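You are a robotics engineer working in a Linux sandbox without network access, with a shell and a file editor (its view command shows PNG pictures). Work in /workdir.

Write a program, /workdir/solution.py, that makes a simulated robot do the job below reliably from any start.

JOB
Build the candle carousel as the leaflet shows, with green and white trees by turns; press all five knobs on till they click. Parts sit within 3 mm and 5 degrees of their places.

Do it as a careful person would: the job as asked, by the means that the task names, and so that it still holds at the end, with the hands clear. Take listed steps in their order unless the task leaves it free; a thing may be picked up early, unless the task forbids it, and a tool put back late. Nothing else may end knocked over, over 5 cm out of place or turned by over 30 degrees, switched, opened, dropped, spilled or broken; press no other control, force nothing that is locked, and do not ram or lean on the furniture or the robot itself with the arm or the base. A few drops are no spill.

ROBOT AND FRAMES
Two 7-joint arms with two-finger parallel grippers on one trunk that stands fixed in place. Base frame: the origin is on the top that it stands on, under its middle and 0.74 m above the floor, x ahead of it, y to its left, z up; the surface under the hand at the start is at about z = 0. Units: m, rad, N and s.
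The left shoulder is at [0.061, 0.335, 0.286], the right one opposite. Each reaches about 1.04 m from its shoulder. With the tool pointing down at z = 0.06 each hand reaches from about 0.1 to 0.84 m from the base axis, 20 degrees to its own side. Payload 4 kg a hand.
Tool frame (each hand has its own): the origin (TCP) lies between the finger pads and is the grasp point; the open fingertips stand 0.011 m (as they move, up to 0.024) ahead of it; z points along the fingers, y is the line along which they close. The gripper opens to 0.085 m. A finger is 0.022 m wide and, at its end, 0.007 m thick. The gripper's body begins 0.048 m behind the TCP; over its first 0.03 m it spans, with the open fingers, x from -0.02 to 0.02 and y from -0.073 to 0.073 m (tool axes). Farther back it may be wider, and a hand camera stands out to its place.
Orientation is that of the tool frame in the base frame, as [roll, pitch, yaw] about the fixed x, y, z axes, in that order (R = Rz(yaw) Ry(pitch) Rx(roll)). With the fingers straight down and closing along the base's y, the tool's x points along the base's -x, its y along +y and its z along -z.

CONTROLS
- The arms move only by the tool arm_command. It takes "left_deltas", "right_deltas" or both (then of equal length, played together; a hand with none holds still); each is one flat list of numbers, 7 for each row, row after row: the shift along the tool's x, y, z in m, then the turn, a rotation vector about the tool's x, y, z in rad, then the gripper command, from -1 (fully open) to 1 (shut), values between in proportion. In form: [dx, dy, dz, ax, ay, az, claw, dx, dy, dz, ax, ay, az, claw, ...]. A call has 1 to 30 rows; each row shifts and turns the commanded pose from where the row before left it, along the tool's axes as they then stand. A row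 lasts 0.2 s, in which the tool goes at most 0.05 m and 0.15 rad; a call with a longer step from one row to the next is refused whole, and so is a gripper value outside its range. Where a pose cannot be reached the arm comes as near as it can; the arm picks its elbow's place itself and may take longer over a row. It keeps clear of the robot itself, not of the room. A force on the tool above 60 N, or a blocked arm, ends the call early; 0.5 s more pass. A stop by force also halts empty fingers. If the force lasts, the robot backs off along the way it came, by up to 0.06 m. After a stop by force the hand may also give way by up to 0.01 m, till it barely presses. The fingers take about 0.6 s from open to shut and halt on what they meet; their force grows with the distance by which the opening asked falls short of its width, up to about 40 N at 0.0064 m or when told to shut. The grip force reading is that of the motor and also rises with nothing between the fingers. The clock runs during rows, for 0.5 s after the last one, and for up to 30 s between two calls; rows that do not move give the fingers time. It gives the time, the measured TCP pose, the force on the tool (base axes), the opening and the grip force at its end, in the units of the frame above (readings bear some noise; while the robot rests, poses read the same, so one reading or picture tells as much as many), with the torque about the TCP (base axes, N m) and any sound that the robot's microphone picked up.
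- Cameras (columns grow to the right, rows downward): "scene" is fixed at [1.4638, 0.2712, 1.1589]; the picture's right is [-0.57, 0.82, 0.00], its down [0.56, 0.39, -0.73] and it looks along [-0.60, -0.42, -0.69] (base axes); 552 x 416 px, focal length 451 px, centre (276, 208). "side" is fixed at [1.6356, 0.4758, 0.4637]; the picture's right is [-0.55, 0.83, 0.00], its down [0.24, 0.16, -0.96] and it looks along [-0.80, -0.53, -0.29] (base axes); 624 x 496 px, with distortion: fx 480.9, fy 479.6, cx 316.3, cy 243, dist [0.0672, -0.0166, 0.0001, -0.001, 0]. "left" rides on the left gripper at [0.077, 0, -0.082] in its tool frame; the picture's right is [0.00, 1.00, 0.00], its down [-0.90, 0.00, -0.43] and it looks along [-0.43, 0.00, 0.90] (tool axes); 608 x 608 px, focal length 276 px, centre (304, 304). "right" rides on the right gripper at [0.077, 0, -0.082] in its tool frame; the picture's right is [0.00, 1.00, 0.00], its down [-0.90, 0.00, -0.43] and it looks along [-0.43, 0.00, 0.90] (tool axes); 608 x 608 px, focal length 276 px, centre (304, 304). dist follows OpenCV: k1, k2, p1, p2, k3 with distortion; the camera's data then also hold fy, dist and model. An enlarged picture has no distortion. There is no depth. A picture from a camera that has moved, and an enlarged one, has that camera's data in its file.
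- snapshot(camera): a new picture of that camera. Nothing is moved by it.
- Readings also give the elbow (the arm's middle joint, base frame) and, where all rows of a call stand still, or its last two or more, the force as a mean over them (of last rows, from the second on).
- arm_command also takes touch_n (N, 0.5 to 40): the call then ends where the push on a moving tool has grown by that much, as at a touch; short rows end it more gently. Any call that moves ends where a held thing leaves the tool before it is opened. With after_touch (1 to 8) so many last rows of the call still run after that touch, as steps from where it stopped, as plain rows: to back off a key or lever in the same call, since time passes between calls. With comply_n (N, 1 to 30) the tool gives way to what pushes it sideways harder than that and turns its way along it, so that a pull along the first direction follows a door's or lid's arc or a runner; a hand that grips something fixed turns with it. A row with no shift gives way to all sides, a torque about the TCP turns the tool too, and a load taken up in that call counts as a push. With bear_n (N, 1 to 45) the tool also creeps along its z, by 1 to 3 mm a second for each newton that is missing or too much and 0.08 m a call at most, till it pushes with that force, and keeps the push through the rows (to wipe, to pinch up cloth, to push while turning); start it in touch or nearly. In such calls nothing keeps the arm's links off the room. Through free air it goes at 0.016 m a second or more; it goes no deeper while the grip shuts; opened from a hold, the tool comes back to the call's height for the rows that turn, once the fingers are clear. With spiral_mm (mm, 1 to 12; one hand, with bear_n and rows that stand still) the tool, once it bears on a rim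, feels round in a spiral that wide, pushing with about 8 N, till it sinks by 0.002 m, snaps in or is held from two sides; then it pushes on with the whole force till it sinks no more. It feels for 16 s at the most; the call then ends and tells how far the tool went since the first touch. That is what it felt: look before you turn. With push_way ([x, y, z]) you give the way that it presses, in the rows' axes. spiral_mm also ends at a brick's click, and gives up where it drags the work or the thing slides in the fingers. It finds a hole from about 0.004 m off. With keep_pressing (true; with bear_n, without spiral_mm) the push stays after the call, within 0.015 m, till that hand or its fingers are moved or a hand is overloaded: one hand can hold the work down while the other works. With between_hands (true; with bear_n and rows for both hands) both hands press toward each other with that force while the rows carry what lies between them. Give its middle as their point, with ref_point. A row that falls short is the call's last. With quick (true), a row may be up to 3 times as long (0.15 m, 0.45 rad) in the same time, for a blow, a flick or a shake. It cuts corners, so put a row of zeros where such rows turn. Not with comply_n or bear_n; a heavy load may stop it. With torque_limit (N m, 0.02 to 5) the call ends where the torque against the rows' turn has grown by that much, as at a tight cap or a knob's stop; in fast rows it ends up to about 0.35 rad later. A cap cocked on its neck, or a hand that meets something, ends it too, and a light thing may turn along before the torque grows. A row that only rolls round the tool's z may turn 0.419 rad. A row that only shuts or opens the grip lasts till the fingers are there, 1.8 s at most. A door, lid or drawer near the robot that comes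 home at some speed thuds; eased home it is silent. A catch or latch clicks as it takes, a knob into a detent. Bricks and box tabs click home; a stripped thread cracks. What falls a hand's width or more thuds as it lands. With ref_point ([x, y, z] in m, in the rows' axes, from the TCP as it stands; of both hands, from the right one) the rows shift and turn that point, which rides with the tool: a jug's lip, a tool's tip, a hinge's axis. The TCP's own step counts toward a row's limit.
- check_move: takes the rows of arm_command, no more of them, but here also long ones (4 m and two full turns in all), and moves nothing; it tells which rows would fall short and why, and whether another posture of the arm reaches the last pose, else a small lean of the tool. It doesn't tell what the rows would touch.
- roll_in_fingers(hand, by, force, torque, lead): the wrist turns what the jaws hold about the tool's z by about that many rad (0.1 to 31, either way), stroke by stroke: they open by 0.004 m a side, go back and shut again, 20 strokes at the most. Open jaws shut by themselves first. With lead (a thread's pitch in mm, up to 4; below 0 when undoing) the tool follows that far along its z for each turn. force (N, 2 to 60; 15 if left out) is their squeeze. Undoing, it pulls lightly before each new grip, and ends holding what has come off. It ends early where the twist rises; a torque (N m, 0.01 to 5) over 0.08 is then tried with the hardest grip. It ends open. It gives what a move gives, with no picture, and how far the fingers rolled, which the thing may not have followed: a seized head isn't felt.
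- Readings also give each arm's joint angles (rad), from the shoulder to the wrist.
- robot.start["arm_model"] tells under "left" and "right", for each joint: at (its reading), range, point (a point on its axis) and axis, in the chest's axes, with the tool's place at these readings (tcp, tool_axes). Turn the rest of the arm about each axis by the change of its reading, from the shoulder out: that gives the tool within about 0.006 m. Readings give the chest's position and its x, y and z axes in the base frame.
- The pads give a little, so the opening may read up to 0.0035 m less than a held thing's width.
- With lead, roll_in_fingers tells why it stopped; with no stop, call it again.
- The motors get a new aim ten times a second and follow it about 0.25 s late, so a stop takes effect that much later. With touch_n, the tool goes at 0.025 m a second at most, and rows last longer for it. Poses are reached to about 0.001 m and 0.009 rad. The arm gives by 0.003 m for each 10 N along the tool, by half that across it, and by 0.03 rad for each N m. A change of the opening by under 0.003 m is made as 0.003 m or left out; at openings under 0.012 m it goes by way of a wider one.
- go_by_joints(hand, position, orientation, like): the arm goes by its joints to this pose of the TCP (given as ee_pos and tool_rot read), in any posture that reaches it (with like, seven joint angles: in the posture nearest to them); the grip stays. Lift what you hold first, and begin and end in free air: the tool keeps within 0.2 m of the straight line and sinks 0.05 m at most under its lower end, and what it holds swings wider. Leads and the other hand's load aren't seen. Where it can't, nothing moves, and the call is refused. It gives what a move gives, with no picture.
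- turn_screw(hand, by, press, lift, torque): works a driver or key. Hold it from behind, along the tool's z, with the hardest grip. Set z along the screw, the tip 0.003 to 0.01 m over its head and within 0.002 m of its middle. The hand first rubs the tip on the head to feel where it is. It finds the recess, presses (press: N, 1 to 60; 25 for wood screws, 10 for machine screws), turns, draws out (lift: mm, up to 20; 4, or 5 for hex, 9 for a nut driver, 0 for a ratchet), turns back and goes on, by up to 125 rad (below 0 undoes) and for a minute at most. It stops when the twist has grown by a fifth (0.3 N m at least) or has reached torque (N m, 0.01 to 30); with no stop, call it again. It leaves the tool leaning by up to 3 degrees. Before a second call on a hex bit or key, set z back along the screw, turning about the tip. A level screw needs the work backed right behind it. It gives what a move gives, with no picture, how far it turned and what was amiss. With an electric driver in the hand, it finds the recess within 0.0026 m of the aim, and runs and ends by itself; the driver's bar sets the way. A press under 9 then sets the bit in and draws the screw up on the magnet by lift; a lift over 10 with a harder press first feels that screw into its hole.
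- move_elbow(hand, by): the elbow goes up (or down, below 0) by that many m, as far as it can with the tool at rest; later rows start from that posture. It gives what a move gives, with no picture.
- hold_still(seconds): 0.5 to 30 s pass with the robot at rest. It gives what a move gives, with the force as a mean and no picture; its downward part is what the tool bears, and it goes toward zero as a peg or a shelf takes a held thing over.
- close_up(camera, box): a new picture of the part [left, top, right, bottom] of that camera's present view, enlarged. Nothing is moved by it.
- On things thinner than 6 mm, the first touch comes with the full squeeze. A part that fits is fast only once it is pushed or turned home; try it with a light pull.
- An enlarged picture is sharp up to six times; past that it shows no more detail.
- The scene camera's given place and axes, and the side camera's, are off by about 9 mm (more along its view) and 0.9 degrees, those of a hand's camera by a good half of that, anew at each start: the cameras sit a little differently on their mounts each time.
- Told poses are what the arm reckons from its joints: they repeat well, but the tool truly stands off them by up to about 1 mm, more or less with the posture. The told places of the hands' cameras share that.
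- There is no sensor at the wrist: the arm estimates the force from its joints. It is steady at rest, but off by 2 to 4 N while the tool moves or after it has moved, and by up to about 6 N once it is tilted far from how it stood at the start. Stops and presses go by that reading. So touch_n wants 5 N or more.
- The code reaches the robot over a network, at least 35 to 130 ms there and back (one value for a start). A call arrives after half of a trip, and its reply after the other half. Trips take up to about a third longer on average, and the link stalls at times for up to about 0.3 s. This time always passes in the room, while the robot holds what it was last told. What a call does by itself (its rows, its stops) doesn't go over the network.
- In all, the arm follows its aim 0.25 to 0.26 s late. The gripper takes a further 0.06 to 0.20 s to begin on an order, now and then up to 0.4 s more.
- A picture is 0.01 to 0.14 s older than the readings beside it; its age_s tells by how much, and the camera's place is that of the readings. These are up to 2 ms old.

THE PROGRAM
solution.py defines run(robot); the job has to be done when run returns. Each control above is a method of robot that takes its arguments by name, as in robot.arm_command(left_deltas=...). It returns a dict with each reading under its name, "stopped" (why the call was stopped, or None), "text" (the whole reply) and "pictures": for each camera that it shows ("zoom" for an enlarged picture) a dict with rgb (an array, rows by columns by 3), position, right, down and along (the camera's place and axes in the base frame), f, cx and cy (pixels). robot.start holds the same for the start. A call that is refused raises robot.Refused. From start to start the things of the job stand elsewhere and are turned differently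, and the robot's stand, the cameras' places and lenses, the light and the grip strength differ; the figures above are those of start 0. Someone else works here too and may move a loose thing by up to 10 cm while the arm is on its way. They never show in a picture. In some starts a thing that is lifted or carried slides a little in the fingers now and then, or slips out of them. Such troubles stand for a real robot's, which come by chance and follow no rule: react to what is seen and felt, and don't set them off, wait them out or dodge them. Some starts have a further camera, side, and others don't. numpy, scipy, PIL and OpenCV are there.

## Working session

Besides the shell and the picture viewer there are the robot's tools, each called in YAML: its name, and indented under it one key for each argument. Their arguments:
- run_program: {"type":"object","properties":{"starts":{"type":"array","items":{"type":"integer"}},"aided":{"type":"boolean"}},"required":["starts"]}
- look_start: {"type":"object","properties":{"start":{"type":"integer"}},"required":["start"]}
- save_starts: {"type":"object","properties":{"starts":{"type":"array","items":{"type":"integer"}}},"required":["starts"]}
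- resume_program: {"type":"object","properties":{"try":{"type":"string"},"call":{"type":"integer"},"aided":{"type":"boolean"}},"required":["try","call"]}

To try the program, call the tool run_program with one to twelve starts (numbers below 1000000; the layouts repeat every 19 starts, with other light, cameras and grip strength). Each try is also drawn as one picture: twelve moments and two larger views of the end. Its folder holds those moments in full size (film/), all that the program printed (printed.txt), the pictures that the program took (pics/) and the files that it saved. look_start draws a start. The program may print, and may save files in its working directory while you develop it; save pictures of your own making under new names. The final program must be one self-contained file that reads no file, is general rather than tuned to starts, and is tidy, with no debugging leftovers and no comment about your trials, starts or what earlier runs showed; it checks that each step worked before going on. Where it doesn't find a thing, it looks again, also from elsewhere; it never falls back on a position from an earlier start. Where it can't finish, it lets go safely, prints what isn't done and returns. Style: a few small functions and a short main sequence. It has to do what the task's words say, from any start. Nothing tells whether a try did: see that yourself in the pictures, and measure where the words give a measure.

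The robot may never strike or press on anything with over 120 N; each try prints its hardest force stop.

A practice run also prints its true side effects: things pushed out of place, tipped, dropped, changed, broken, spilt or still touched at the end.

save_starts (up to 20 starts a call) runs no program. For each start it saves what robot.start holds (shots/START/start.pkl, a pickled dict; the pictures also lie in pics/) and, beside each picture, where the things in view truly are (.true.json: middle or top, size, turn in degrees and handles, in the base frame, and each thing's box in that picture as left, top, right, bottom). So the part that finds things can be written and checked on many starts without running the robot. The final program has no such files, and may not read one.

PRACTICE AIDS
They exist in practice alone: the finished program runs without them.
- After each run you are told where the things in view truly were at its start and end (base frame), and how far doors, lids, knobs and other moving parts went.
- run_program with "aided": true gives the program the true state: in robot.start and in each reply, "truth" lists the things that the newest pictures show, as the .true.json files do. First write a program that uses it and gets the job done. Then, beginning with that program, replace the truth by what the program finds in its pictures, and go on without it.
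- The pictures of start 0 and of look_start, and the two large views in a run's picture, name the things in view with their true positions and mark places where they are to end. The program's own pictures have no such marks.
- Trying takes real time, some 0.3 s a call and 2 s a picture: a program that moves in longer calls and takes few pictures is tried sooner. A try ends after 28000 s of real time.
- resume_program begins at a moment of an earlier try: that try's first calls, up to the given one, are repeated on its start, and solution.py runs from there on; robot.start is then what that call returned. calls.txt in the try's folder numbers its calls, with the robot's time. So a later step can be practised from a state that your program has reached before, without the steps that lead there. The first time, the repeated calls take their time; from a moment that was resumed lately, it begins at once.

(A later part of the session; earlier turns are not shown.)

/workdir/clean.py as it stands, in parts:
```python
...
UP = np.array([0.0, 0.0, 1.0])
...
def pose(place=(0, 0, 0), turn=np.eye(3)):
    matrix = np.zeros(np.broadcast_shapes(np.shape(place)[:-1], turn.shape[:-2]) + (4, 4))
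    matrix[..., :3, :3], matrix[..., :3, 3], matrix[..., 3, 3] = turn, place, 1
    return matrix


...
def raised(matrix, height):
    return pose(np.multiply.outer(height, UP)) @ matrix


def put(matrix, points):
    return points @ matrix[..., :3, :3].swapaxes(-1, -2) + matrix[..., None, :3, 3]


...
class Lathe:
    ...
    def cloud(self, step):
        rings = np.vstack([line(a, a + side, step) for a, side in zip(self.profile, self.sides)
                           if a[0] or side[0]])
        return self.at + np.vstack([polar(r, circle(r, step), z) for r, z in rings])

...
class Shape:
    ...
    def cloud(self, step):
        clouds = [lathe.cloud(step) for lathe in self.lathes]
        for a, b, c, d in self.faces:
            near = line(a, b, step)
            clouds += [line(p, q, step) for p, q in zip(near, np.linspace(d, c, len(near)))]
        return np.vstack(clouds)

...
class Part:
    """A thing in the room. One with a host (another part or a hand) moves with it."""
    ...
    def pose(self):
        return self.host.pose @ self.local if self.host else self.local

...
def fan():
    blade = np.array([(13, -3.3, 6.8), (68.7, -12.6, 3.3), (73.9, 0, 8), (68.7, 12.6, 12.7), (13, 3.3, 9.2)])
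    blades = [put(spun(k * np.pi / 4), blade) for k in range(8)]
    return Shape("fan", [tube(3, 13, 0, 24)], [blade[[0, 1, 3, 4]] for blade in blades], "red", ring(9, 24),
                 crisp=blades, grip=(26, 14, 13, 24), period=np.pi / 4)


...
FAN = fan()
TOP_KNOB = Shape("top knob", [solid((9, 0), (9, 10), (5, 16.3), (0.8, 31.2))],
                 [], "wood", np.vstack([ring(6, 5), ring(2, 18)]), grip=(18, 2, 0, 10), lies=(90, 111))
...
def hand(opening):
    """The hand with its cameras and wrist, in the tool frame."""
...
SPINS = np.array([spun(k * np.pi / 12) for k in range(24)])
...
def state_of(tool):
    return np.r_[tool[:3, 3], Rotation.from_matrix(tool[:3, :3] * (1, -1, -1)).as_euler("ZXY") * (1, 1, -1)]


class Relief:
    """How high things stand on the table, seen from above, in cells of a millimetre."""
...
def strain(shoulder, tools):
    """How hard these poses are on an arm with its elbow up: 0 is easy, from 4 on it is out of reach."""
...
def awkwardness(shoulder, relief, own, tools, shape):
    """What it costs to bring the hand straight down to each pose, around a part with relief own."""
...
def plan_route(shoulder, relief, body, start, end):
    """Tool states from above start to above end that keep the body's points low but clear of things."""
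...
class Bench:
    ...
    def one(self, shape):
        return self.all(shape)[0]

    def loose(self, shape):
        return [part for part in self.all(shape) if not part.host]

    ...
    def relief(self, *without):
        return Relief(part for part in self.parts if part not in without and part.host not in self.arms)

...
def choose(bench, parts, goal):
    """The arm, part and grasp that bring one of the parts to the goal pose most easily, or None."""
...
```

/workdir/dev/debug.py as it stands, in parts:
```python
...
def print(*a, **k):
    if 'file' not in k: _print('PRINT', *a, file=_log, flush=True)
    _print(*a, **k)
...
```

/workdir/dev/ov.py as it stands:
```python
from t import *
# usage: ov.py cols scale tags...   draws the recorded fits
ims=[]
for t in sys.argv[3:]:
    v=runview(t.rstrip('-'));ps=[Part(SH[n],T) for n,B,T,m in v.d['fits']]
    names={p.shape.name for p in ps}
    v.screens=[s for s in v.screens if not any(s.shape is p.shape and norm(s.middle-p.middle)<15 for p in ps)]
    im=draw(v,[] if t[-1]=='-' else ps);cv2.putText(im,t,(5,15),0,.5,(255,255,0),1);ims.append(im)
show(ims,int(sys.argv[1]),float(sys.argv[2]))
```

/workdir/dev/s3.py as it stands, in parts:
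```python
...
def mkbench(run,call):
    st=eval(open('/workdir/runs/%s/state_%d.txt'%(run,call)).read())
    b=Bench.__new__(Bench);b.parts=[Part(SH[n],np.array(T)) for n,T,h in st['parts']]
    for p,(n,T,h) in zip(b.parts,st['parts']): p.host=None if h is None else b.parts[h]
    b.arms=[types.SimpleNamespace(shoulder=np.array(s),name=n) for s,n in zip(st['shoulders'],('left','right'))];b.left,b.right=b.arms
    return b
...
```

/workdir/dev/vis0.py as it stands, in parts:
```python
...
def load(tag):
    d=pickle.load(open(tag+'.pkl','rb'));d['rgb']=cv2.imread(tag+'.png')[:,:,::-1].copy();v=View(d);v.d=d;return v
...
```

run_program:
  starts: [1,2,4,7]
  aided: true

```text
start 1: the program ran to its end; ended at 1204 s after 627 calls; force stops 0; side effects: none; picture: runs/020_start1/film.png
truly, at the start (base frame, m): carousel base middle [0.557, 0.081, 0.017], turned 95.0 degrees; carousel turntable middle [0.495, 0.273, 0.084], turned 0.0 degrees; wooden tree middle [0.557, -0.305, 0.033], turned 0.0 degrees; carousel pillar middle [0.49, -0.305, 0.063], turned 0.0 degrees; carousel candle middle [0.69, -0.305, 0.015], turned 0.0 degrees; wooden tree middle [0.537, -0.195, 0.033], turned 160.0 degrees; carousel pillar middle [0.49, -0.238, 0.063], turned 0.0 degrees; carousel candle middle [0.69, -0.238, 0.015], turned 0.0 degrees; wooden tree middle [0.557, -0.238, 0.033], turned 0.0 degrees; carousel pillar middle [0.49, -0.172, 0.063], turned 0.0 degrees; carousel candle middle [0.69, -0.172, 0.015], turned 0.0 degrees; wooden tree middle [0.557, -0.105, 0.033], turned 0.0 degrees; carousel pillar middle [0.49, -0.105, 0.063], turned 0.0 degrees; carousel candle middle [0.69, -0.105, 0.015], turned 0.0 degrees; carousel roof middle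 [0.504, 0.427, 0.016], turned 90.0 degrees; carousel fan middle [0.64, 0.31, 0.018], turned 0.0 degrees
truly, at the end (base frame, m): carousel base middle [0.557, 0.081, 0.017], turned 95.0 degrees; carousel turntable middle [0.556, 0.081, 0.097], turned -175.0 degrees; wooden tree middle [0.523, 0.078, 0.053], turned 141.0 degrees; carousel pillar middle [0.605, 0.04, 0.073], turned 20.0 degrees; carousel candle middle [0.564, 0.003, 0.025], turned -90.0 degrees; wooden tree middle [0.559, 0.048, 0.053], turned 77.0 degrees; carousel pillar middle [0.517, 0.033, 0.073], turned 5.0 degrees; carousel candle middle [0.479, 0.074, 0.025], turned 84.0 degrees; wooden tree middle [0.589, 0.084, 0.053], turned 66.0 degrees; carousel pillar middle [0.508, 0.122, 0.073], turned 95.0 degrees; carousel candle middle [0.55, 0.159, 0.025], turned 89.0 degrees; wooden tree middle [0.554, 0.114, 0.053], turned 36.0 degrees; carousel pillar middle [0.598, 0.129, 0.073], turned -55.0 degrees; carousel candle middle [0.635, 0.087, 0.025], turned 9.0 degrees; carousel roof middle [0.557, 0.081, 0.123], turned 5.0 degrees; carousel fan middle [0.557, 0.081, 0.154], turned -30.0 degrees

start 2: the program ran to its end; ended at 1122 s after 594 calls; force stops 0; side effects: none; picture: runs/020_start2/film.png
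truly, at the start (base frame, m): carousel base middle [0.609, 0.055, 0.017], turned 90.0 degrees; carousel turntable middle [0.545, 0.273, 0.084], turned 0.0 degrees; wooden tree middle [0.607, -0.305, 0.033], turned 0.0 degrees; carousel pillar middle [0.54, -0.305, 0.063], turned 0.0 degrees; carousel candle middle [0.74, -0.305, 0.015], turned 0.0 degrees; wooden tree middle [0.607, -0.172, 0.033], turned 0.0 degrees; carousel pillar middle [0.54, -0.238, 0.063], turned 0.0 degrees; carousel candle middle [0.74, -0.238, 0.015], turned 0.0 degrees; wooden tree middle [0.579, -0.25, 0.033], turned -129.0 degrees; carousel pillar middle [0.54, -0.172, 0.063], turned 0.0 degrees; carousel candle middle [0.74, -0.172, 0.015], turned 0.0 degrees; wooden tree middle [0.607, -0.105, 0.033], turned 0.0 degrees; carousel pillar middle [0.54, -0.105, 0.063], turned 0.0 degrees; carousel candle middle [0.74, -0.105, 0.015], turned 0.0 degrees; carousel roof middle [0.554, 0.427, 0.016], turned 90.0 degrees; carousel fan middle [0.69, 0.31, 0.018], turned 0.0 degrees
truly, at the end (base frame, m): carousel base middle [0.609, 0.055, 0.017], turned 90.0 degrees; carousel turntable middle [0.608, 0.055, 0.097], turned 178.0 degrees; wooden tree middle [0.576, 0.057, 0.053], turned 144.0 degrees; carousel pillar middle [0.653, 0.01, 0.073], turned -78.0 degrees; carousel candle middle [0.609, -0.024, 0.025], turned 12.0 degrees; wooden tree middle [0.607, 0.023, 0.053], turned -151.0 degrees; carousel pillar middle [0.565, 0.01, 0.073], turned 0.0 degrees; carousel candle middle [0.687, 0.055, 0.025], turned 3.0 degrees; wooden tree middle [0.641, 0.054, 0.053], turned -175.0 degrees; carousel pillar middle [0.564, 0.1, 0.073], turned 150.0 degrees; carousel candle middle [0.531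, 0.055, 0.025], turned -79.0 degrees; wooden tree middle [0.609, 0.088, 0.053], turned 13.0 degrees; carousel pillar middle [0.654, 0.1, 0.073], turned -61.0 degrees; carousel candle middle [0.609, 0.133, 0.025], turned -60.0 degrees; carousel roof middle [0.609, 0.055, 0.123], turned 0.0 degrees; carousel fan middle [0.609, 0.055, 0.154], turned 0.0 degrees

start 4: the program ran to its end; ended at 1095 s after 579 calls; force stops 0; side effects: none; picture: runs/020_start4/film.png
truly, at the start (base frame, m): carousel base middle [0.625, 0.004, 0.017], turned 95.0 degrees; carousel turntable middle [0.545, 0.223, 0.084], turned 0.0 degrees; wooden tree middle [0.607, -0.364, 0.033], turned 2.0 degrees; carousel pillar middle [0.54, -0.367, 0.063], turned 2.0 degrees; carousel candle middle [0.74, -0.358, 0.015], turned 2.0 degrees; wooden tree middle [0.568, -0.236, 0.033], turned 2.0 degrees; carousel pillar middle [0.537, -0.3, 0.063], turned 2.0 degrees; carousel candle middle [0.737, -0.292, 0.015], turned 2.0 degrees; wooden tree middle [0.604, -0.298, 0.033], turned 2.0 degrees; carousel pillar middle [0.535, -0.234, 0.063], turned 2.0 degrees; carousel candle middle [0.734, -0.225, 0.015], turned 2.0 degrees; wooden tree middle [0.624, -0.197, 0.033], turned -15.0 degrees; carousel pillar middle [0.532, -0.167, 0.063], turned 2.0 degrees; carousel candle middle [0.732, -0.159, 0.015], turned 2.0 degrees; carousel roof middle [0.554, 0.377, 0.016], turned 90.0 degrees; carousel fan middle [0.69, 0.26, 0.018], turned 0.0 degrees
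truly, at the end (base frame, m): carousel base middle [0.625, 0.004, 0.017], turned 95.0 degrees; carousel turntable middle [0.625, 0.004, 0.097], turned -174.0 degrees; wooden tree middle [0.629, -0.029, 0.053], turned -125.0 degrees; carousel pillar middle [0.673, -0.037, 0.073], turned -37.0 degrees; carousel candle middle [0.632, -0.074, 0.025], turned 175.0 degrees; wooden tree middle [0.592, 0.0, 0.053], turned 174.0 degrees; carousel pillar middle [0.585, -0.044, 0.073], turned 8.0 degrees; carousel candle middle [0.547, -0.003, 0.025], turned 56.0 degrees; wooden tree middle [0.621, 0.036, 0.053], turned 99.0 degrees; carousel pillar middle [0.577, 0.045, 0.073], turned 143.0 degrees; carousel candle middle [0.619, 0.082, 0.025], turned 86.0 degrees; wooden tree middle [0.658, 0.007, 0.053], turned -97.0 degrees; carousel pillar middle [0.666, 0.052, 0.073], turned -39.0 degrees; carousel candle middle [0.703, 0.01, 0.025], turned -6.0 degrees; carousel roof middle [0.625, 0.003, 0.123], turned 95.0 degrees; carousel fan middle [0.625, 0.004, 0.154], turned -40.0 degrees

start 7: the program ran to its end; ended at 1315 s after 692 calls; force stops 0; side effects: car spire is still touched; picture: runs/020_start7/film.png
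truly, at the start (base frame, m): carousel base middle [0.539, 0.067, 0.017], turned 81.0 degrees; carousel turntable middle [0.495, 0.273, 0.084], turned 0.0 degrees; wooden tree middle [0.557, -0.305, 0.033], turned 0.0 degrees; carousel pillar middle [0.49, -0.305, 0.063], turned 0.0 degrees; carousel candle middle [0.69, -0.305, 0.015], turned 0.0 degrees; wooden tree middle [0.53, -0.214, 0.033], turned 98.0 degrees; carousel pillar middle [0.49, -0.238, 0.063], turned 0.0 degrees; carousel candle middle [0.69, -0.238, 0.015], turned 0.0 degrees; wooden tree middle [0.559, -0.258, 0.033], turned -8.0 degrees; carousel pillar middle [0.49, -0.172, 0.063], turned 0.0 degrees; carousel candle middle [0.69, -0.172, 0.015], turned 0.0 degrees; wooden tree middle [0.551, -0.095, 0.033], turned -80.0 degrees; carousel pillar middle [0.49, -0.105, 0.063], turned 0.0 degrees; carousel candle middle [0.69, -0.105, 0.015], turned 0.0 degrees; carousel roof middle [0.504, 0.427, 0.016], turned 90.0 degrees; carousel fan middle [0.64, 0.31, 0.018], turned 0.0 degrees
truly, at the end (base frame, m): carousel base middle [0.539, 0.067, 0.017], turned 81.0 degrees; carousel turntable middle [0.539, 0.068, 0.097], turned -7.0 degrees; wooden tree middle [0.534, 0.035, 0.053], turned -113.0 degrees; carousel pillar middle [0.59, 0.104, 0.073], turned 99.0 degrees; carousel candle middle [0.616, 0.056, 0.025], turned -16.0 degrees; wooden tree middle [0.571, 0.063, 0.053], turned 77.0 degrees; carousel pillar middle [0.577, 0.016, 0.073], turned 82.0 degrees; carousel candle middle [0.527, -0.01, 0.025], turned -161.0 degrees; wooden tree middle [0.543, 0.1, 0.053], turned 169.0 degrees; carousel pillar middle [0.488, 0.03, 0.073], turned 82.0 degrees; carousel candle middle [0.462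, 0.079, 0.025], turned 74.0 degrees; wooden tree middle [0.507, 0.072, 0.053], turned 138.0 degrees; carousel pillar middle [0.502, 0.118, 0.073], turned 82.0 degrees; carousel candle middle [0.55, 0.145, 0.025], turned 176.0 degrees; carousel roof middle [0.539, 0.067, 0.123], turned -8.0 degrees; carousel fan middle [0.539, 0.067, 0.154], turned -136.0 degrees
the roof slipped out of the fingers
the left hand cannot get where it should
the left hand cannot get where it should
the left hand cannot get where it should
the left hand cannot get where it should
the left hand cannot get where it should
the left hand cannot get where it should
stopped, as a step went amiss 6 times
the left hand cannot get where it should
the left hand cannot get where it should
```

```bash
cd /workdir; for s in 1 2 4 7; do echo "== $s"; grep -E "PRINT|^real|Trace|Error|SLIP|POSE|RESID" runs/020_start$s/log.txt | cut -c1-210 | uniq; grep -c snap runs/020_start$s/log.txt; grep -o "MB [0-9]*" runs/020_start$s/log.txt | tail -1; done; grep -B16 -A6 -m1 "cannot get" runs/020_start7/log.txt | sed 's/moved \[0.0, 0.0, 0.0\]//; s/-0\.0\b/0/g; s/\.0\b//g; s/, / /g; s/  */ /g' | cut -c1-330
```

```text
== 1
RESID n 42 max 11.2 rms 1.85
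RESID n 42 max 2.0 rms 0.68
RESID n 42 max 0.9 rms 0.39
real 1378.9585819244385
5
MB 303
== 2
RESID n 42 max 1.7 rms 0.68
RESID n 42 max 1.3 rms 0.56
real 1338.2127931118011
5
MB 287
== 4
RESID n 42 max 1.7 rms 0.54
RESID n 42 max 2.1 rms 0.73
real 1330.9710338115692
5
MB 288
== 7
RESID n 42 max 1.2 rms 0.57
RESID n 42 max 1.4 rms 0.46
  SLIP at [504.6, 422.8, 51.5] [15.2, -0.1, -0.1] stopped in row 1 (left hand): the held thing left the tool; the commanded pose is now the measured one
PRINT the roof slipped out of the fingers
    POSE 17s v066 roof m 0.82 tint 1.00 [503.5, 425.8, 6.0] tilt 0.0 dir -27 yaw -4.0 moved [0.3, 0.1, -0.1] TRUE err [0.5, -0.2, -0.0] tilt 0 yaw 86.0
    POSE 17s v067 roof m 0.82 tint 0.00 [503.5, 425.8, 6.0] tilt 0.0 dir -27 yaw -4.0 moved [0.3, 0.1, -0.1] TRUE err [0.5, -0.2, -0.0] tilt 0 yaw 86.0
    POSE 17s v068 roof m 0.82 tint 1.00 [503.5, 425.8, 6.0] tilt 0.0 dir -27 yaw -4.0 moved [0.3, 0.1, -0.1] TRUE err [0.5, -0.2, -0.0] tilt 0 yaw 86.0
    POSE 5s v069 top knob m 0.22 tint 1.00 [685.5, 260.4, 5.6] tilt 54.4 dir 128 yaw 13.1 moved [-6.1, -0.1, -12.4] 
    POSE 5s v070 top knob m 0.22 tint 1.00 [685.5, 260.4, 5.6] tilt 54.4 dir 128 yaw 13.1 moved [-6.1, -0.1, -12.4] 
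    POSE 5s v071 top knob m 0.22 tint 1.00 [685.5, 260.4, 5.6] tilt 54.4 dir 128 yaw 13.1 moved [-6.1, -0.1, -12.4] 
PRINT the left hand cannot get where it should
PRINT stopped, as a step went amiss 6 times
PRINT the left hand cannot get where it should
real 1535.9970972537994
4
MB 394
 l t1235 1 [538.6 67.5 202.1] [-29.1 -0.3 -0.3] err [0 -0.1 0.1] F [-0.7 0.4 -0.6] w 28 q [0.1 0.8 -0.8 1.3 0.5 1.3 -0.4] by reach_around
 l t1236 1 [538.8 67.5 211.8] [-29.1 -0.3 -0.3] err [0.2 0 0.7] F [-0.9 1.2 -0.3] w 28 q [0.1 0.8 -0.8 1.2 0.5 1.3 -0.4] by fly
 l t1243 28 [592.8 444.4 65] [108.4 0.2 -20.7] err [-0.9 -0.1 0.3] F [-0.7 0.2 -1.7] w 28 q [-0.6 0.9 -0.3 1.5 -0.1 0.9 -1.4] by fly
 l t1244 4 [594 444.7 49.4] [108 0.3 -20.6] err [0.3 0.2 0.4] F [-1 0 -1.1] w 28 q [-0.6 0.9 -0.3 1.5 -0.1 0.8 -1.4] by fly
v098 left by reach_around zoom 3.4 real 1439 MB 394
 locate v098 top knob m 0.62 tint 1.00 [600.6 426.1 17.2] tilt 108 dir 111 yaw -70.7 moved [0.8 0.6 -0.7] 
 l t1246 3 [594.4 443.8 41] [110.7 0.3 -17.8] err [0.4 -0.3 -0.1] F [-1.6 0.2 -0.6] w 28 q [-0.6 0.9 -0.3 1.5 -0.1 0.8 -1.5] by reach_around
 l t1247 5 {'touch_n': 6} [593.2 444.2 33.7] [110.7 0.3 -17.8] err [-0.8 0.1 -0.4] F [-0.7 1.1 0.9] w 28 q [-0.6 0.9 -0.3 1.5 -0.1 0.8 -1.5] by lower
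 l t1248 1 [593.5 444.3 34.2] [110.2 0.4 -17.8] err [0.3 0.1 0.5] F [-0.7 1 0.9] w 17.5 q [-0.6 0.9 -0.3 1.5 -0.1 0.8 -1.5] by reach_around
 l t1249 1 [593.5 444.1 47.1] [110.3 0.4 -17.8] err [0 -0.2 -0.2] F [-1.2 -0.4 -1.5] w 17.5 q [-0.6 0.9 -0.3 1.5 -0.1 0.8 -1.5] by fly
 l t1255 30 [497.4 184.1 165.7] [-172.2 0.5 40] err [-1.9 32.7 -20.9] F [-2.4 -0.1 -1.2] w 17.5 q [0.5 1.1 0.9 1 -0.7 2.1 -3.1] by fly
 l t1256 12 [496 184.3 165.2] [-171.7 0.9 40.3] err [-22.7 73.7 -27.6] F [-1.9 -0.2 -1.5] w 17.5 q [0.5 1.1 0.9 1 -0.7 2.1 -3.1] by fly
 l t1257 1 [496.3 184.2 167.6] [-171.7 0.9 40.2] err [0.3 -0.1 -0.6] F [-2.3 -0.3 -1.9] w 17.5 q [0.5 1.1 0.9 1 -0.7 2.1 -3.1] by fly
 l t1258 17 [494.5 184.2 168.3] [-171.7 0.9 40.3] err [-50.3 95.7 -42.1] F [-2.1 -0.2 -2] w 17.5 q [0.5 1.1 0.9 1 -0.7 2.1 -3.1] by fly
 l t1259 1 [493.7 184.1 170.6] [-171.7 0.9 40.2] err [-0.8 -0.1 -0.5] F [-0.9 -0.3 -2] w 17.5 q [0.5 1.1 0.9 1 -0.7 2.1 -3.1] by fly
 l t1260 17 [493.7 184.4 170.3] [-171.2 0.9 40.3] err [-51.1 95.9 -40.1] F [-2.1 -0.9 -2.3] w 17.5 q [0.5 1.1 0.9 1 -0.7 2.1 -3.1] by fly
PRINT the left hand cannot get where it should
 l t1261 1 [493.7 184.2 170.4] [-171.2 0.9 40.2] err [0 -0.2 0.1] F [-2.2 -0.8 -2.4] w 17.5 q [0.5 1.1 0.9 1 -0.7 2.1 -3.1] by fly
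 l t1262 30 [495.7 197.6 165.9] [-158.2 1.3 37.3] err [-69.6 -172.6 78.9] F [-2.1 -1.3 -1.2] w 17.5 q [0.5 1.1 1.1 1.2 -0.9 2.1 -3.1] by fly
 l t1263 12 [495 197.5 166] [-157.4 1.1 36.7] err [46.2 71.8 -12.2] F [-0.7 -0.1 -1.8] w 17.5 q [0.6 1.1 1.1 1.2 -0.9 2 -3.1] by fly
 l t1264 1 [494.9 197.6 165.7] [-157.2 1.1 36.7] err [-0.1 0.1 -0.3] F [-0.7 -0.2 -1.8] w 17.5 q [0.6 1.1 1.1 1.2 -0.9 2 -3.1] by fly
 l t1264 30 [495.2 200.7 166] [-154.4 1.2 36] err [-74 -182 84.3] F [-0.9 0.1 -1.9] w 17.5 q [0.6 1.1 1.2 1.2 -1 2.1 -3.1] by fly
 l t1265 10 [493.3 201.9 164.9] [-153.8 1 35.6] err [45.1 53.8 -18.2] F [-1.6 1 -1.9] w 17.5 q [0.6 1.1 1.2 1.2 -1 2 -3.1] by fly
```

View /workdir/runs/020_start7/film.png

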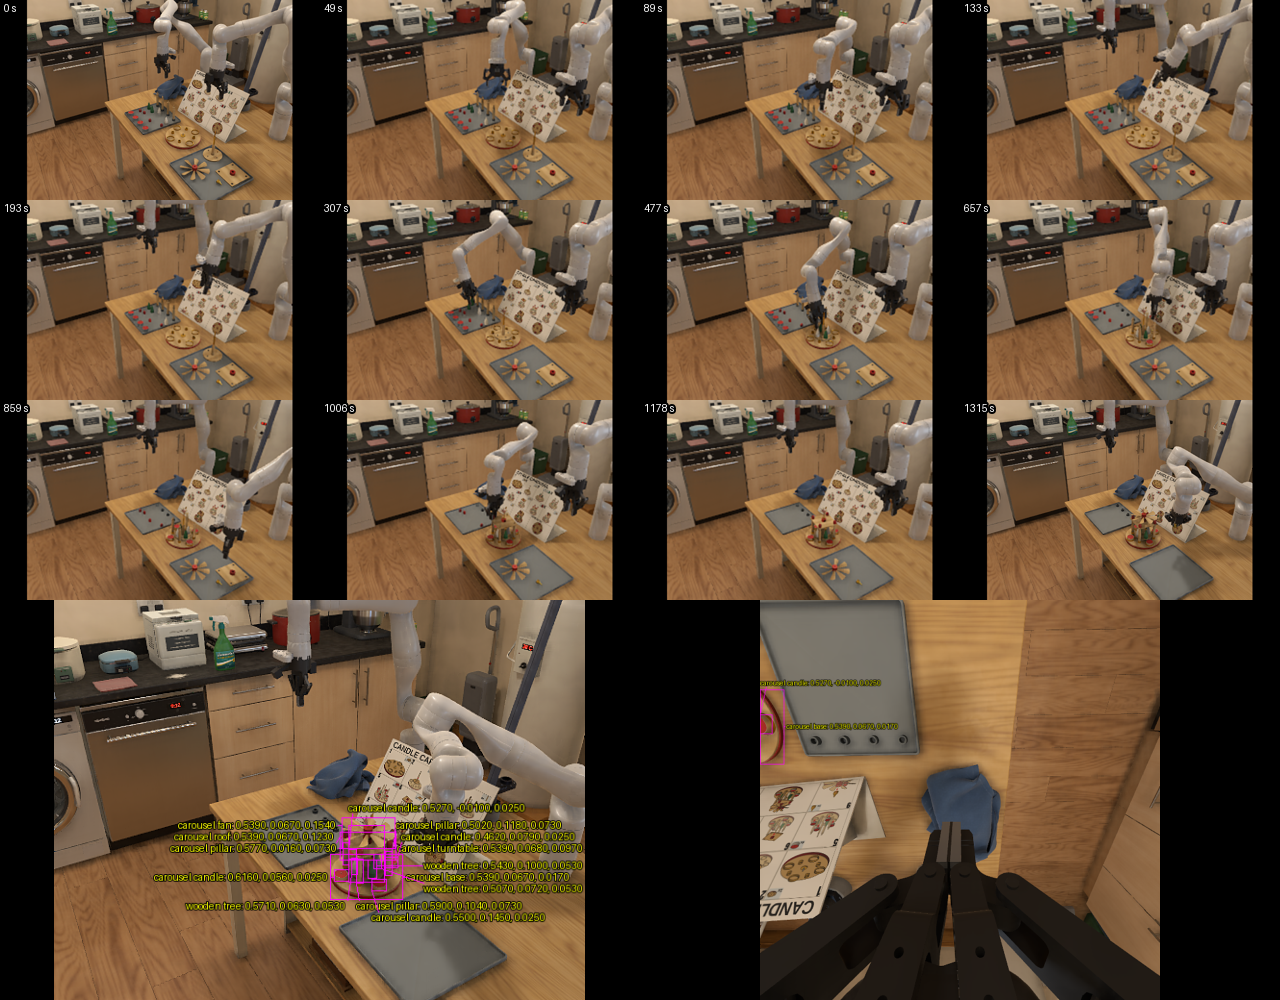

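```bash
cd /workdir; grep -E "CHOOSE top|search.*top knob" runs/020_start*/log.txt | cut -c1-230; ls runs/020_start7/state*; python3 - <<'E'
import pickle
s=pickle.load(open('shots/7/start.pkl','rb'))
for k in ('left','right'): print(k,s['arm_model'][k]['range'])
E
cd dev; cat > s6.py <<'E'
from s3 import *
b=mkbench('020_start7',sorted(int(f.split('_')[-1][:-4]) for f in glob.glob('/workdir/runs/020_start7/state_*'))[-1])
part=b.loose(TOP_KNOB)[0];fan=b.one(FAN);goal=fan.pose@pose(24.6*UP)
arm,part,grasp=choose(b,[part],goal);local=inv(grasp)@part.pose
R=b.relief(part);tools=goal@SPINS@inv(local)
c=awkwardness(arm.shoulder,R,Relief([Part(TOP_KNOB,goal)]),tools,TOP_KNOB)
for t,x in zip(tools,c): print(np.degrees(state_of(t)[3:]).round(),'%.1f %.1f'%(x,strain(arm.shoulder,t)),end=' | ')
end=raised(tools[c.argmin()],30);body=np.vstack([hand(18).cloud(8),put(local,TOP_KNOB.cloud(8))])
r=plan_route(arm.shoulder,R,body,grasp,end);print();print(strain(arm.shoulder,r).round(1),np.degrees([state_of(t)[3] for t in r]).round())
E
python3 s6.py
```

```text
runs/020_start1/log.txt:    search 1.3s v026 top knob m 0.44 tint 1.00 [667.3, 453.8, 18.2] tilt 111.2 dir -177 yaw 2.3 moved [0.0, 0.0, 0.0] 
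runs/020_start1/log.txt:CHOOSE top knob goal [556.6, 80.9, 166.0] tilt 0.1 dir 138 yaw 14.9 None 0.6s
runs/020_start1/log.txt:CHOOSE top knob goal [556.6, 80.9, 166.0] tilt 0.1 dir 138 yaw 14.9 ('left', '[548.0, 365.4, 6.1] tilt 0.0 dir 0 yaw 0.0', 'grasp', '[548.0, 365.4, 32.1] [-0.0, 0.0, 0.0]') 0.2s
runs/020_start1/log.txt:CHOOSE top knob goal [548.0, 365.4, 6.1] tilt 0.0 dir 0 yaw 0.0 None 0.5s
runs/020_start1/log.txt:CHOOSE top knob goal [556.6, 80.9, 166.0] tilt 0.1 dir 138 yaw 14.9 ('left', '[581.4, 363.4, 18.1] tilt 111.0 dir 0 yaw 180.0', 'grasp', '[601.4, 363.4, 34.0] [-0.0, 0.0, -21.0]') 0.6s
runs/020_start1/log.txt:CHOOSE top knob goal [581.4, 363.4, 18.1] tilt 111.0 dir 0 yaw 180.0 None 0.6s
runs/020_start1/log.txt:CHOOSE top knob goal [556.6, 80.9, 166.0] tilt 0.1 dir 138 yaw 14.9 ('left', '[585.7, 353.1, 18.1] tilt 111.0 dir 45 yaw -135.0', 'grasp', '[599.8, 367.3, 34.0] [45.0, 0.0, -21.0]') 0.6s
runs/020_start1/log.txt:CHOOSE top knob goal [585.7, 353.1, 18.1] tilt 111.0 dir 45 yaw -135.0 ('left', '[667.3, 453.8, 18.2] tilt 111.2 dir -177 yaw 2.3', 'grasp', '[662.7, 453.6, 36.1] [3.0, -0.3, -3.8]') 0.5s
runs/020_start1/log.txt:CHOOSE top knob goal [556.6, 80.9, 166.0] tilt 0.1 dir 138 yaw 14.9 ('left', '[586.2, 352.7, 18.1] tilt 111.2 dir 45 yaw -134.6', 'grasp', '[600.3, 366.9, 33.9] [45.0, -0.2, -21.2]') 0.7s
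runs/020_start2/log.txt:    search 1.4s v018 top knob m 0.58 tint 1.00 [659.6, 425.2, 6.1] tilt 0.0 dir -113 yaw 0.0 moved [0.0, 0.0, 0.0] 
runs/020_start2/log.txt:CHOOSE top knob goal [608.8, 55.0, 166.0] tilt 0.1 dir -122 yaw -0.1 ('left', '[659.6, 425.2, 6.1] tilt 0.0 dir -113 yaw 0.0', 'grasp', '[659.6, 425.2, 32.1] [0.0, 0.0, 0.0]') 0.2s
runs/020_start4/log.txt:    search 1.9s v018 top knob m 0.47 tint 1.00 [664.7, 358.6, 18.2] tilt 111.4 dir -154 yaw 27.1 moved [0.0, 0.0, 0.0] 
runs/020_start4/log.txt:CHOOSE top knob goal [624.3, 4.1, 166.0] tilt 0.1 dir -111 yaw -40.5 ('left', '[664.7, 358.6, 18.2] tilt 111.4 dir -154 yaw 27.1', 'grasp', '[646.7, 349.6, 33.9] [-153.8, -0.4, -21.4]') 0.6s
runs/020_start7/log.txt:    search 1.5s v018 top knob m 0.59 tint 1.00 [598.2, 425.5, 18.0] tilt 110.7 dir 106 yaw -74.0 moved [0.0, 0.0, 0.0] 
runs/020_start7/log.txt:    search 1.8s v065 top knob m 0.40 tint 1.00 [691.6, 260.5, 18.0] tilt 110.9 dir 119 yaw -60.5 moved [0.0, 0.0, 0.0] 
runs/020_start7/log.txt:    search 2.3s v074 top knob m 0.49 tint 1.00 [599.8, 425.5, 17.9] tilt 110.6 dir 108 yaw -72.7 moved [0.0, 0.0, 0.0] 
runs/020_start7/log.txt:CHOOSE top knob goal [539.0, 67.1, 166.0] tilt 0.1 dir -125 yaw -90.4 ('left', '[599.8, 425.5, 17.9] tilt 110.6 dir 108 yaw -72.7', 'grasp', '[593.7, 444.5, 34.0] [108.1, 0.3, -20.6]') 0.6s
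runs/020_start7/state_119.txt
runs/020_start7/state_140.txt
runs/020_start7/state_159.txt
runs/020_start7/state_196.txt
runs/020_start7/state_215.txt
runs/020_start7/state_233.txt
runs/020_start7/state_250.txt
runs/020_start7/state_267.txt
runs/020_start7/state_285.txt
runs/020_start7/state_304.txt
runs/020_start7/state_323.txt
runs/020_start7/state_341.txt
runs/020_start7/state_358.txt
runs/020_start7/state_459.txt
runs/020_start7/state_491.txt
runs/020_start7/state_520.txt
runs/020_start7/state_550.txt
runs/020_start7/state_579.txt
runs/020_start7/state_614.txt
left [[-3.05433, 3.05433], [-2.19911, 2.19911], [-3.05433, 3.05433], [0.03491, 2.53073], [-3.05433, 3.05433], [-2.04204, 2.04204], [-3.05433, 3.05433]]
right [[-3.05433, 3.05433], [-2.19911, 2.19911], [-3.05433, 3.05433], [0.03491, 2.53073], [-3.05433, 3.05433], [-2.04204, 2.04204], [-3.05433, 3.05433]]
[-90.   0.  90.] inf 4.3 | [-75.   0.  90.] inf 6.7 | [-60.   0.  90.] inf 6.1 | [-45.   0.  90.] inf 7.7 | [-30.   0.  90.] inf 24.3 | [-15.   0.  90.] inf 9.2 | [-0.  0. 90.] inf 5.8 | [15.  0. 90.] inf 7.1 | [30.  0. 90.] inf 4.6 | [45.  0. 90.] inf 2.8 | [60. -0. 90.] 6.1 3.9 | [75. -0. 90.] inf 14.0 | [90. -0. 90.] inf 28.5 | [105.  -0.  90.] inf 41.7 | [120.  -0.  90.] inf 56.7 | [135.  -0.  90.] inf 72.6 | [150.  -0.  90.] inf 83.5 | [165.  -0.  90.] inf 74.9 | [180.  -0.  90.] inf 59.1 | [-165.   -0.   90.] inf 43.9 | [-150.   -0.   90.] inf 30.4 | [-135.   -0.   90.] inf 16.5 | [-120.    0.   90.] inf 4.9 | [-105.    0.   90.] 3.7 2.6 | 
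[0.  0.  0.  0.  0.  0.4 1.  1.9 2.8 3.8 4.7 5.5 6.4 7.2 7.6 6.8 6.1 5.4 4.8 4.2 3.9 4.9 5.6 6.  5.9 5.4 4.8 4.1 3.5 2.8 2.2 1.7 1.8 2.  2.3] [ 108.  112.  117.  121.  125.  130.  134.  138.  143.  147.  151.  156.  160.  164.  168.  173.  177. -179. -174. -170. -166. -161. -157. -153. -148. -144. -140. -136. -131. -127. -123. -118. -114.
 -110. -105.]
```

```bash
cd /workdir; grep -E "v06[45] " runs/020_start7/log.txt | cut -c1-170; grep -E "v07[2-5] " runs/020_start7/log.txt | cut -c1-170; cd dev; python3 ov.py 2 1 020.7/v065 020.7/v069
```

```text
v064 left by look_from zoom 2.1 real 904 MB 273
    refit v064 base m 0.59 tint 0.00 [538.8, 66.8, -0.0] tilt 0.1 dir -116 yaw 81.3 moved [-0.5, -0.2, -0.0] TRUE err [-0.2, -0.2, -0.0] tilt 0 yaw 81.0
    turn v064 -0.3 [538.8, 66.8, -0.0] tilt 0.1 dir -116 yaw 81.0 TRUE err [-0.2, -0.2, -0.0] tilt 0 yaw 81.0
    refit v064 base m 0.59 tint 0.00 [538.8, 66.8, -0.0] tilt 0.1 dir -115 yaw 81.0 moved [-0.0, -0.0, -0.0] TRUE err [-0.2, -0.2, -0.0] tilt 0 yaw 81.0
v065 left by look_from zoom 2.1 real 917 MB 273
    locate v065 large tray m 0.62 tint 1.00 [579.8, 355.4, 0.0] tilt 0.0 dir -66 yaw 0.1 moved [0.4, -0.4, 0.0] 
    search 0.7s v065 roof m 0.77 tint 1.00 [503.2, 425.7, 6.0] tilt 0.0 dir 30 yaw -4.0 moved [0.0, 0.0, 0.0] TRUE err [0.2, -0.3, 0.0] tilt 0 yaw 86.0
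    search 1.8s v065 top knob m 0.40 tint 1.00 [691.6, 260.5, 18.0] tilt 110.9 dir 119 yaw -60.5 moved [0.0, 0.0, 0.0] 
v072 right by look_from zoom 2.1 real 1000 MB 394
    locate v072 small tray m 0.33 tint 0.97 [591.1, -204.2, 0.0] tilt 0.0 dir 81 yaw 0.0 moved [2.2, 0.6, -0.0] 
    search 1.2s v072 knob m 0.73 tint 1.00 [587.7, -88.3, 6.0] tilt 0.0 dir -111 yaw 0.0 moved [0.0, 0.0, 0.0] 
    search 1.2s v072 knob m 0.68 tint 1.00 [623.1, -305.3, 6.0] tilt 0.0 dir 122 yaw 0.0 moved [0.0, 0.0, 0.0] 
    search 1.1s v072 knob m 0.67 tint 1.00 [623.0, -172.0, 6.0] tilt 0.0 dir -142 yaw 0.0 moved [0.0, 0.0, 0.0] 
    search 1.1s v072 knob m 0.64 tint 1.00 [610.8, -269.2, 6.0] tilt 0.0 dir 124 yaw 0.0 moved [0.0, 0.0, 0.0] 
v073 left by look_from zoom 2.1 real 1016 MB 394
    search 0.4s v073 fan m 0.76 tint 1.00 [640.1, 310.2, 6.0] tilt 0.0 dir 169 yaw 44.9 moved [0.0, 0.0, 0.0] TRUE err [0.1, 0.2, 0.0] tilt 0 yaw 0.0
v074 left by look_from zoom 2.1 real 1020 MB 394
    search 2.3s v074 top knob m 0.49 tint 1.00 [599.8, 425.5, 17.9] tilt 110.6 dir 108 yaw -72.7 moved [0.0, 0.0, 0.0] 
v075 left by reach_around zoom 1.4 real 1030 MB 394
    locate v075 roof m 0.75 tint 1.00 [503.8, 425.7, 5.8] tilt 0.0 dir -140 yaw -4.0 moved [0.3, -0.1, -0.2] TRUE err [0.8, -0.3, -0.2] tilt 0 yaw 86.0
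```

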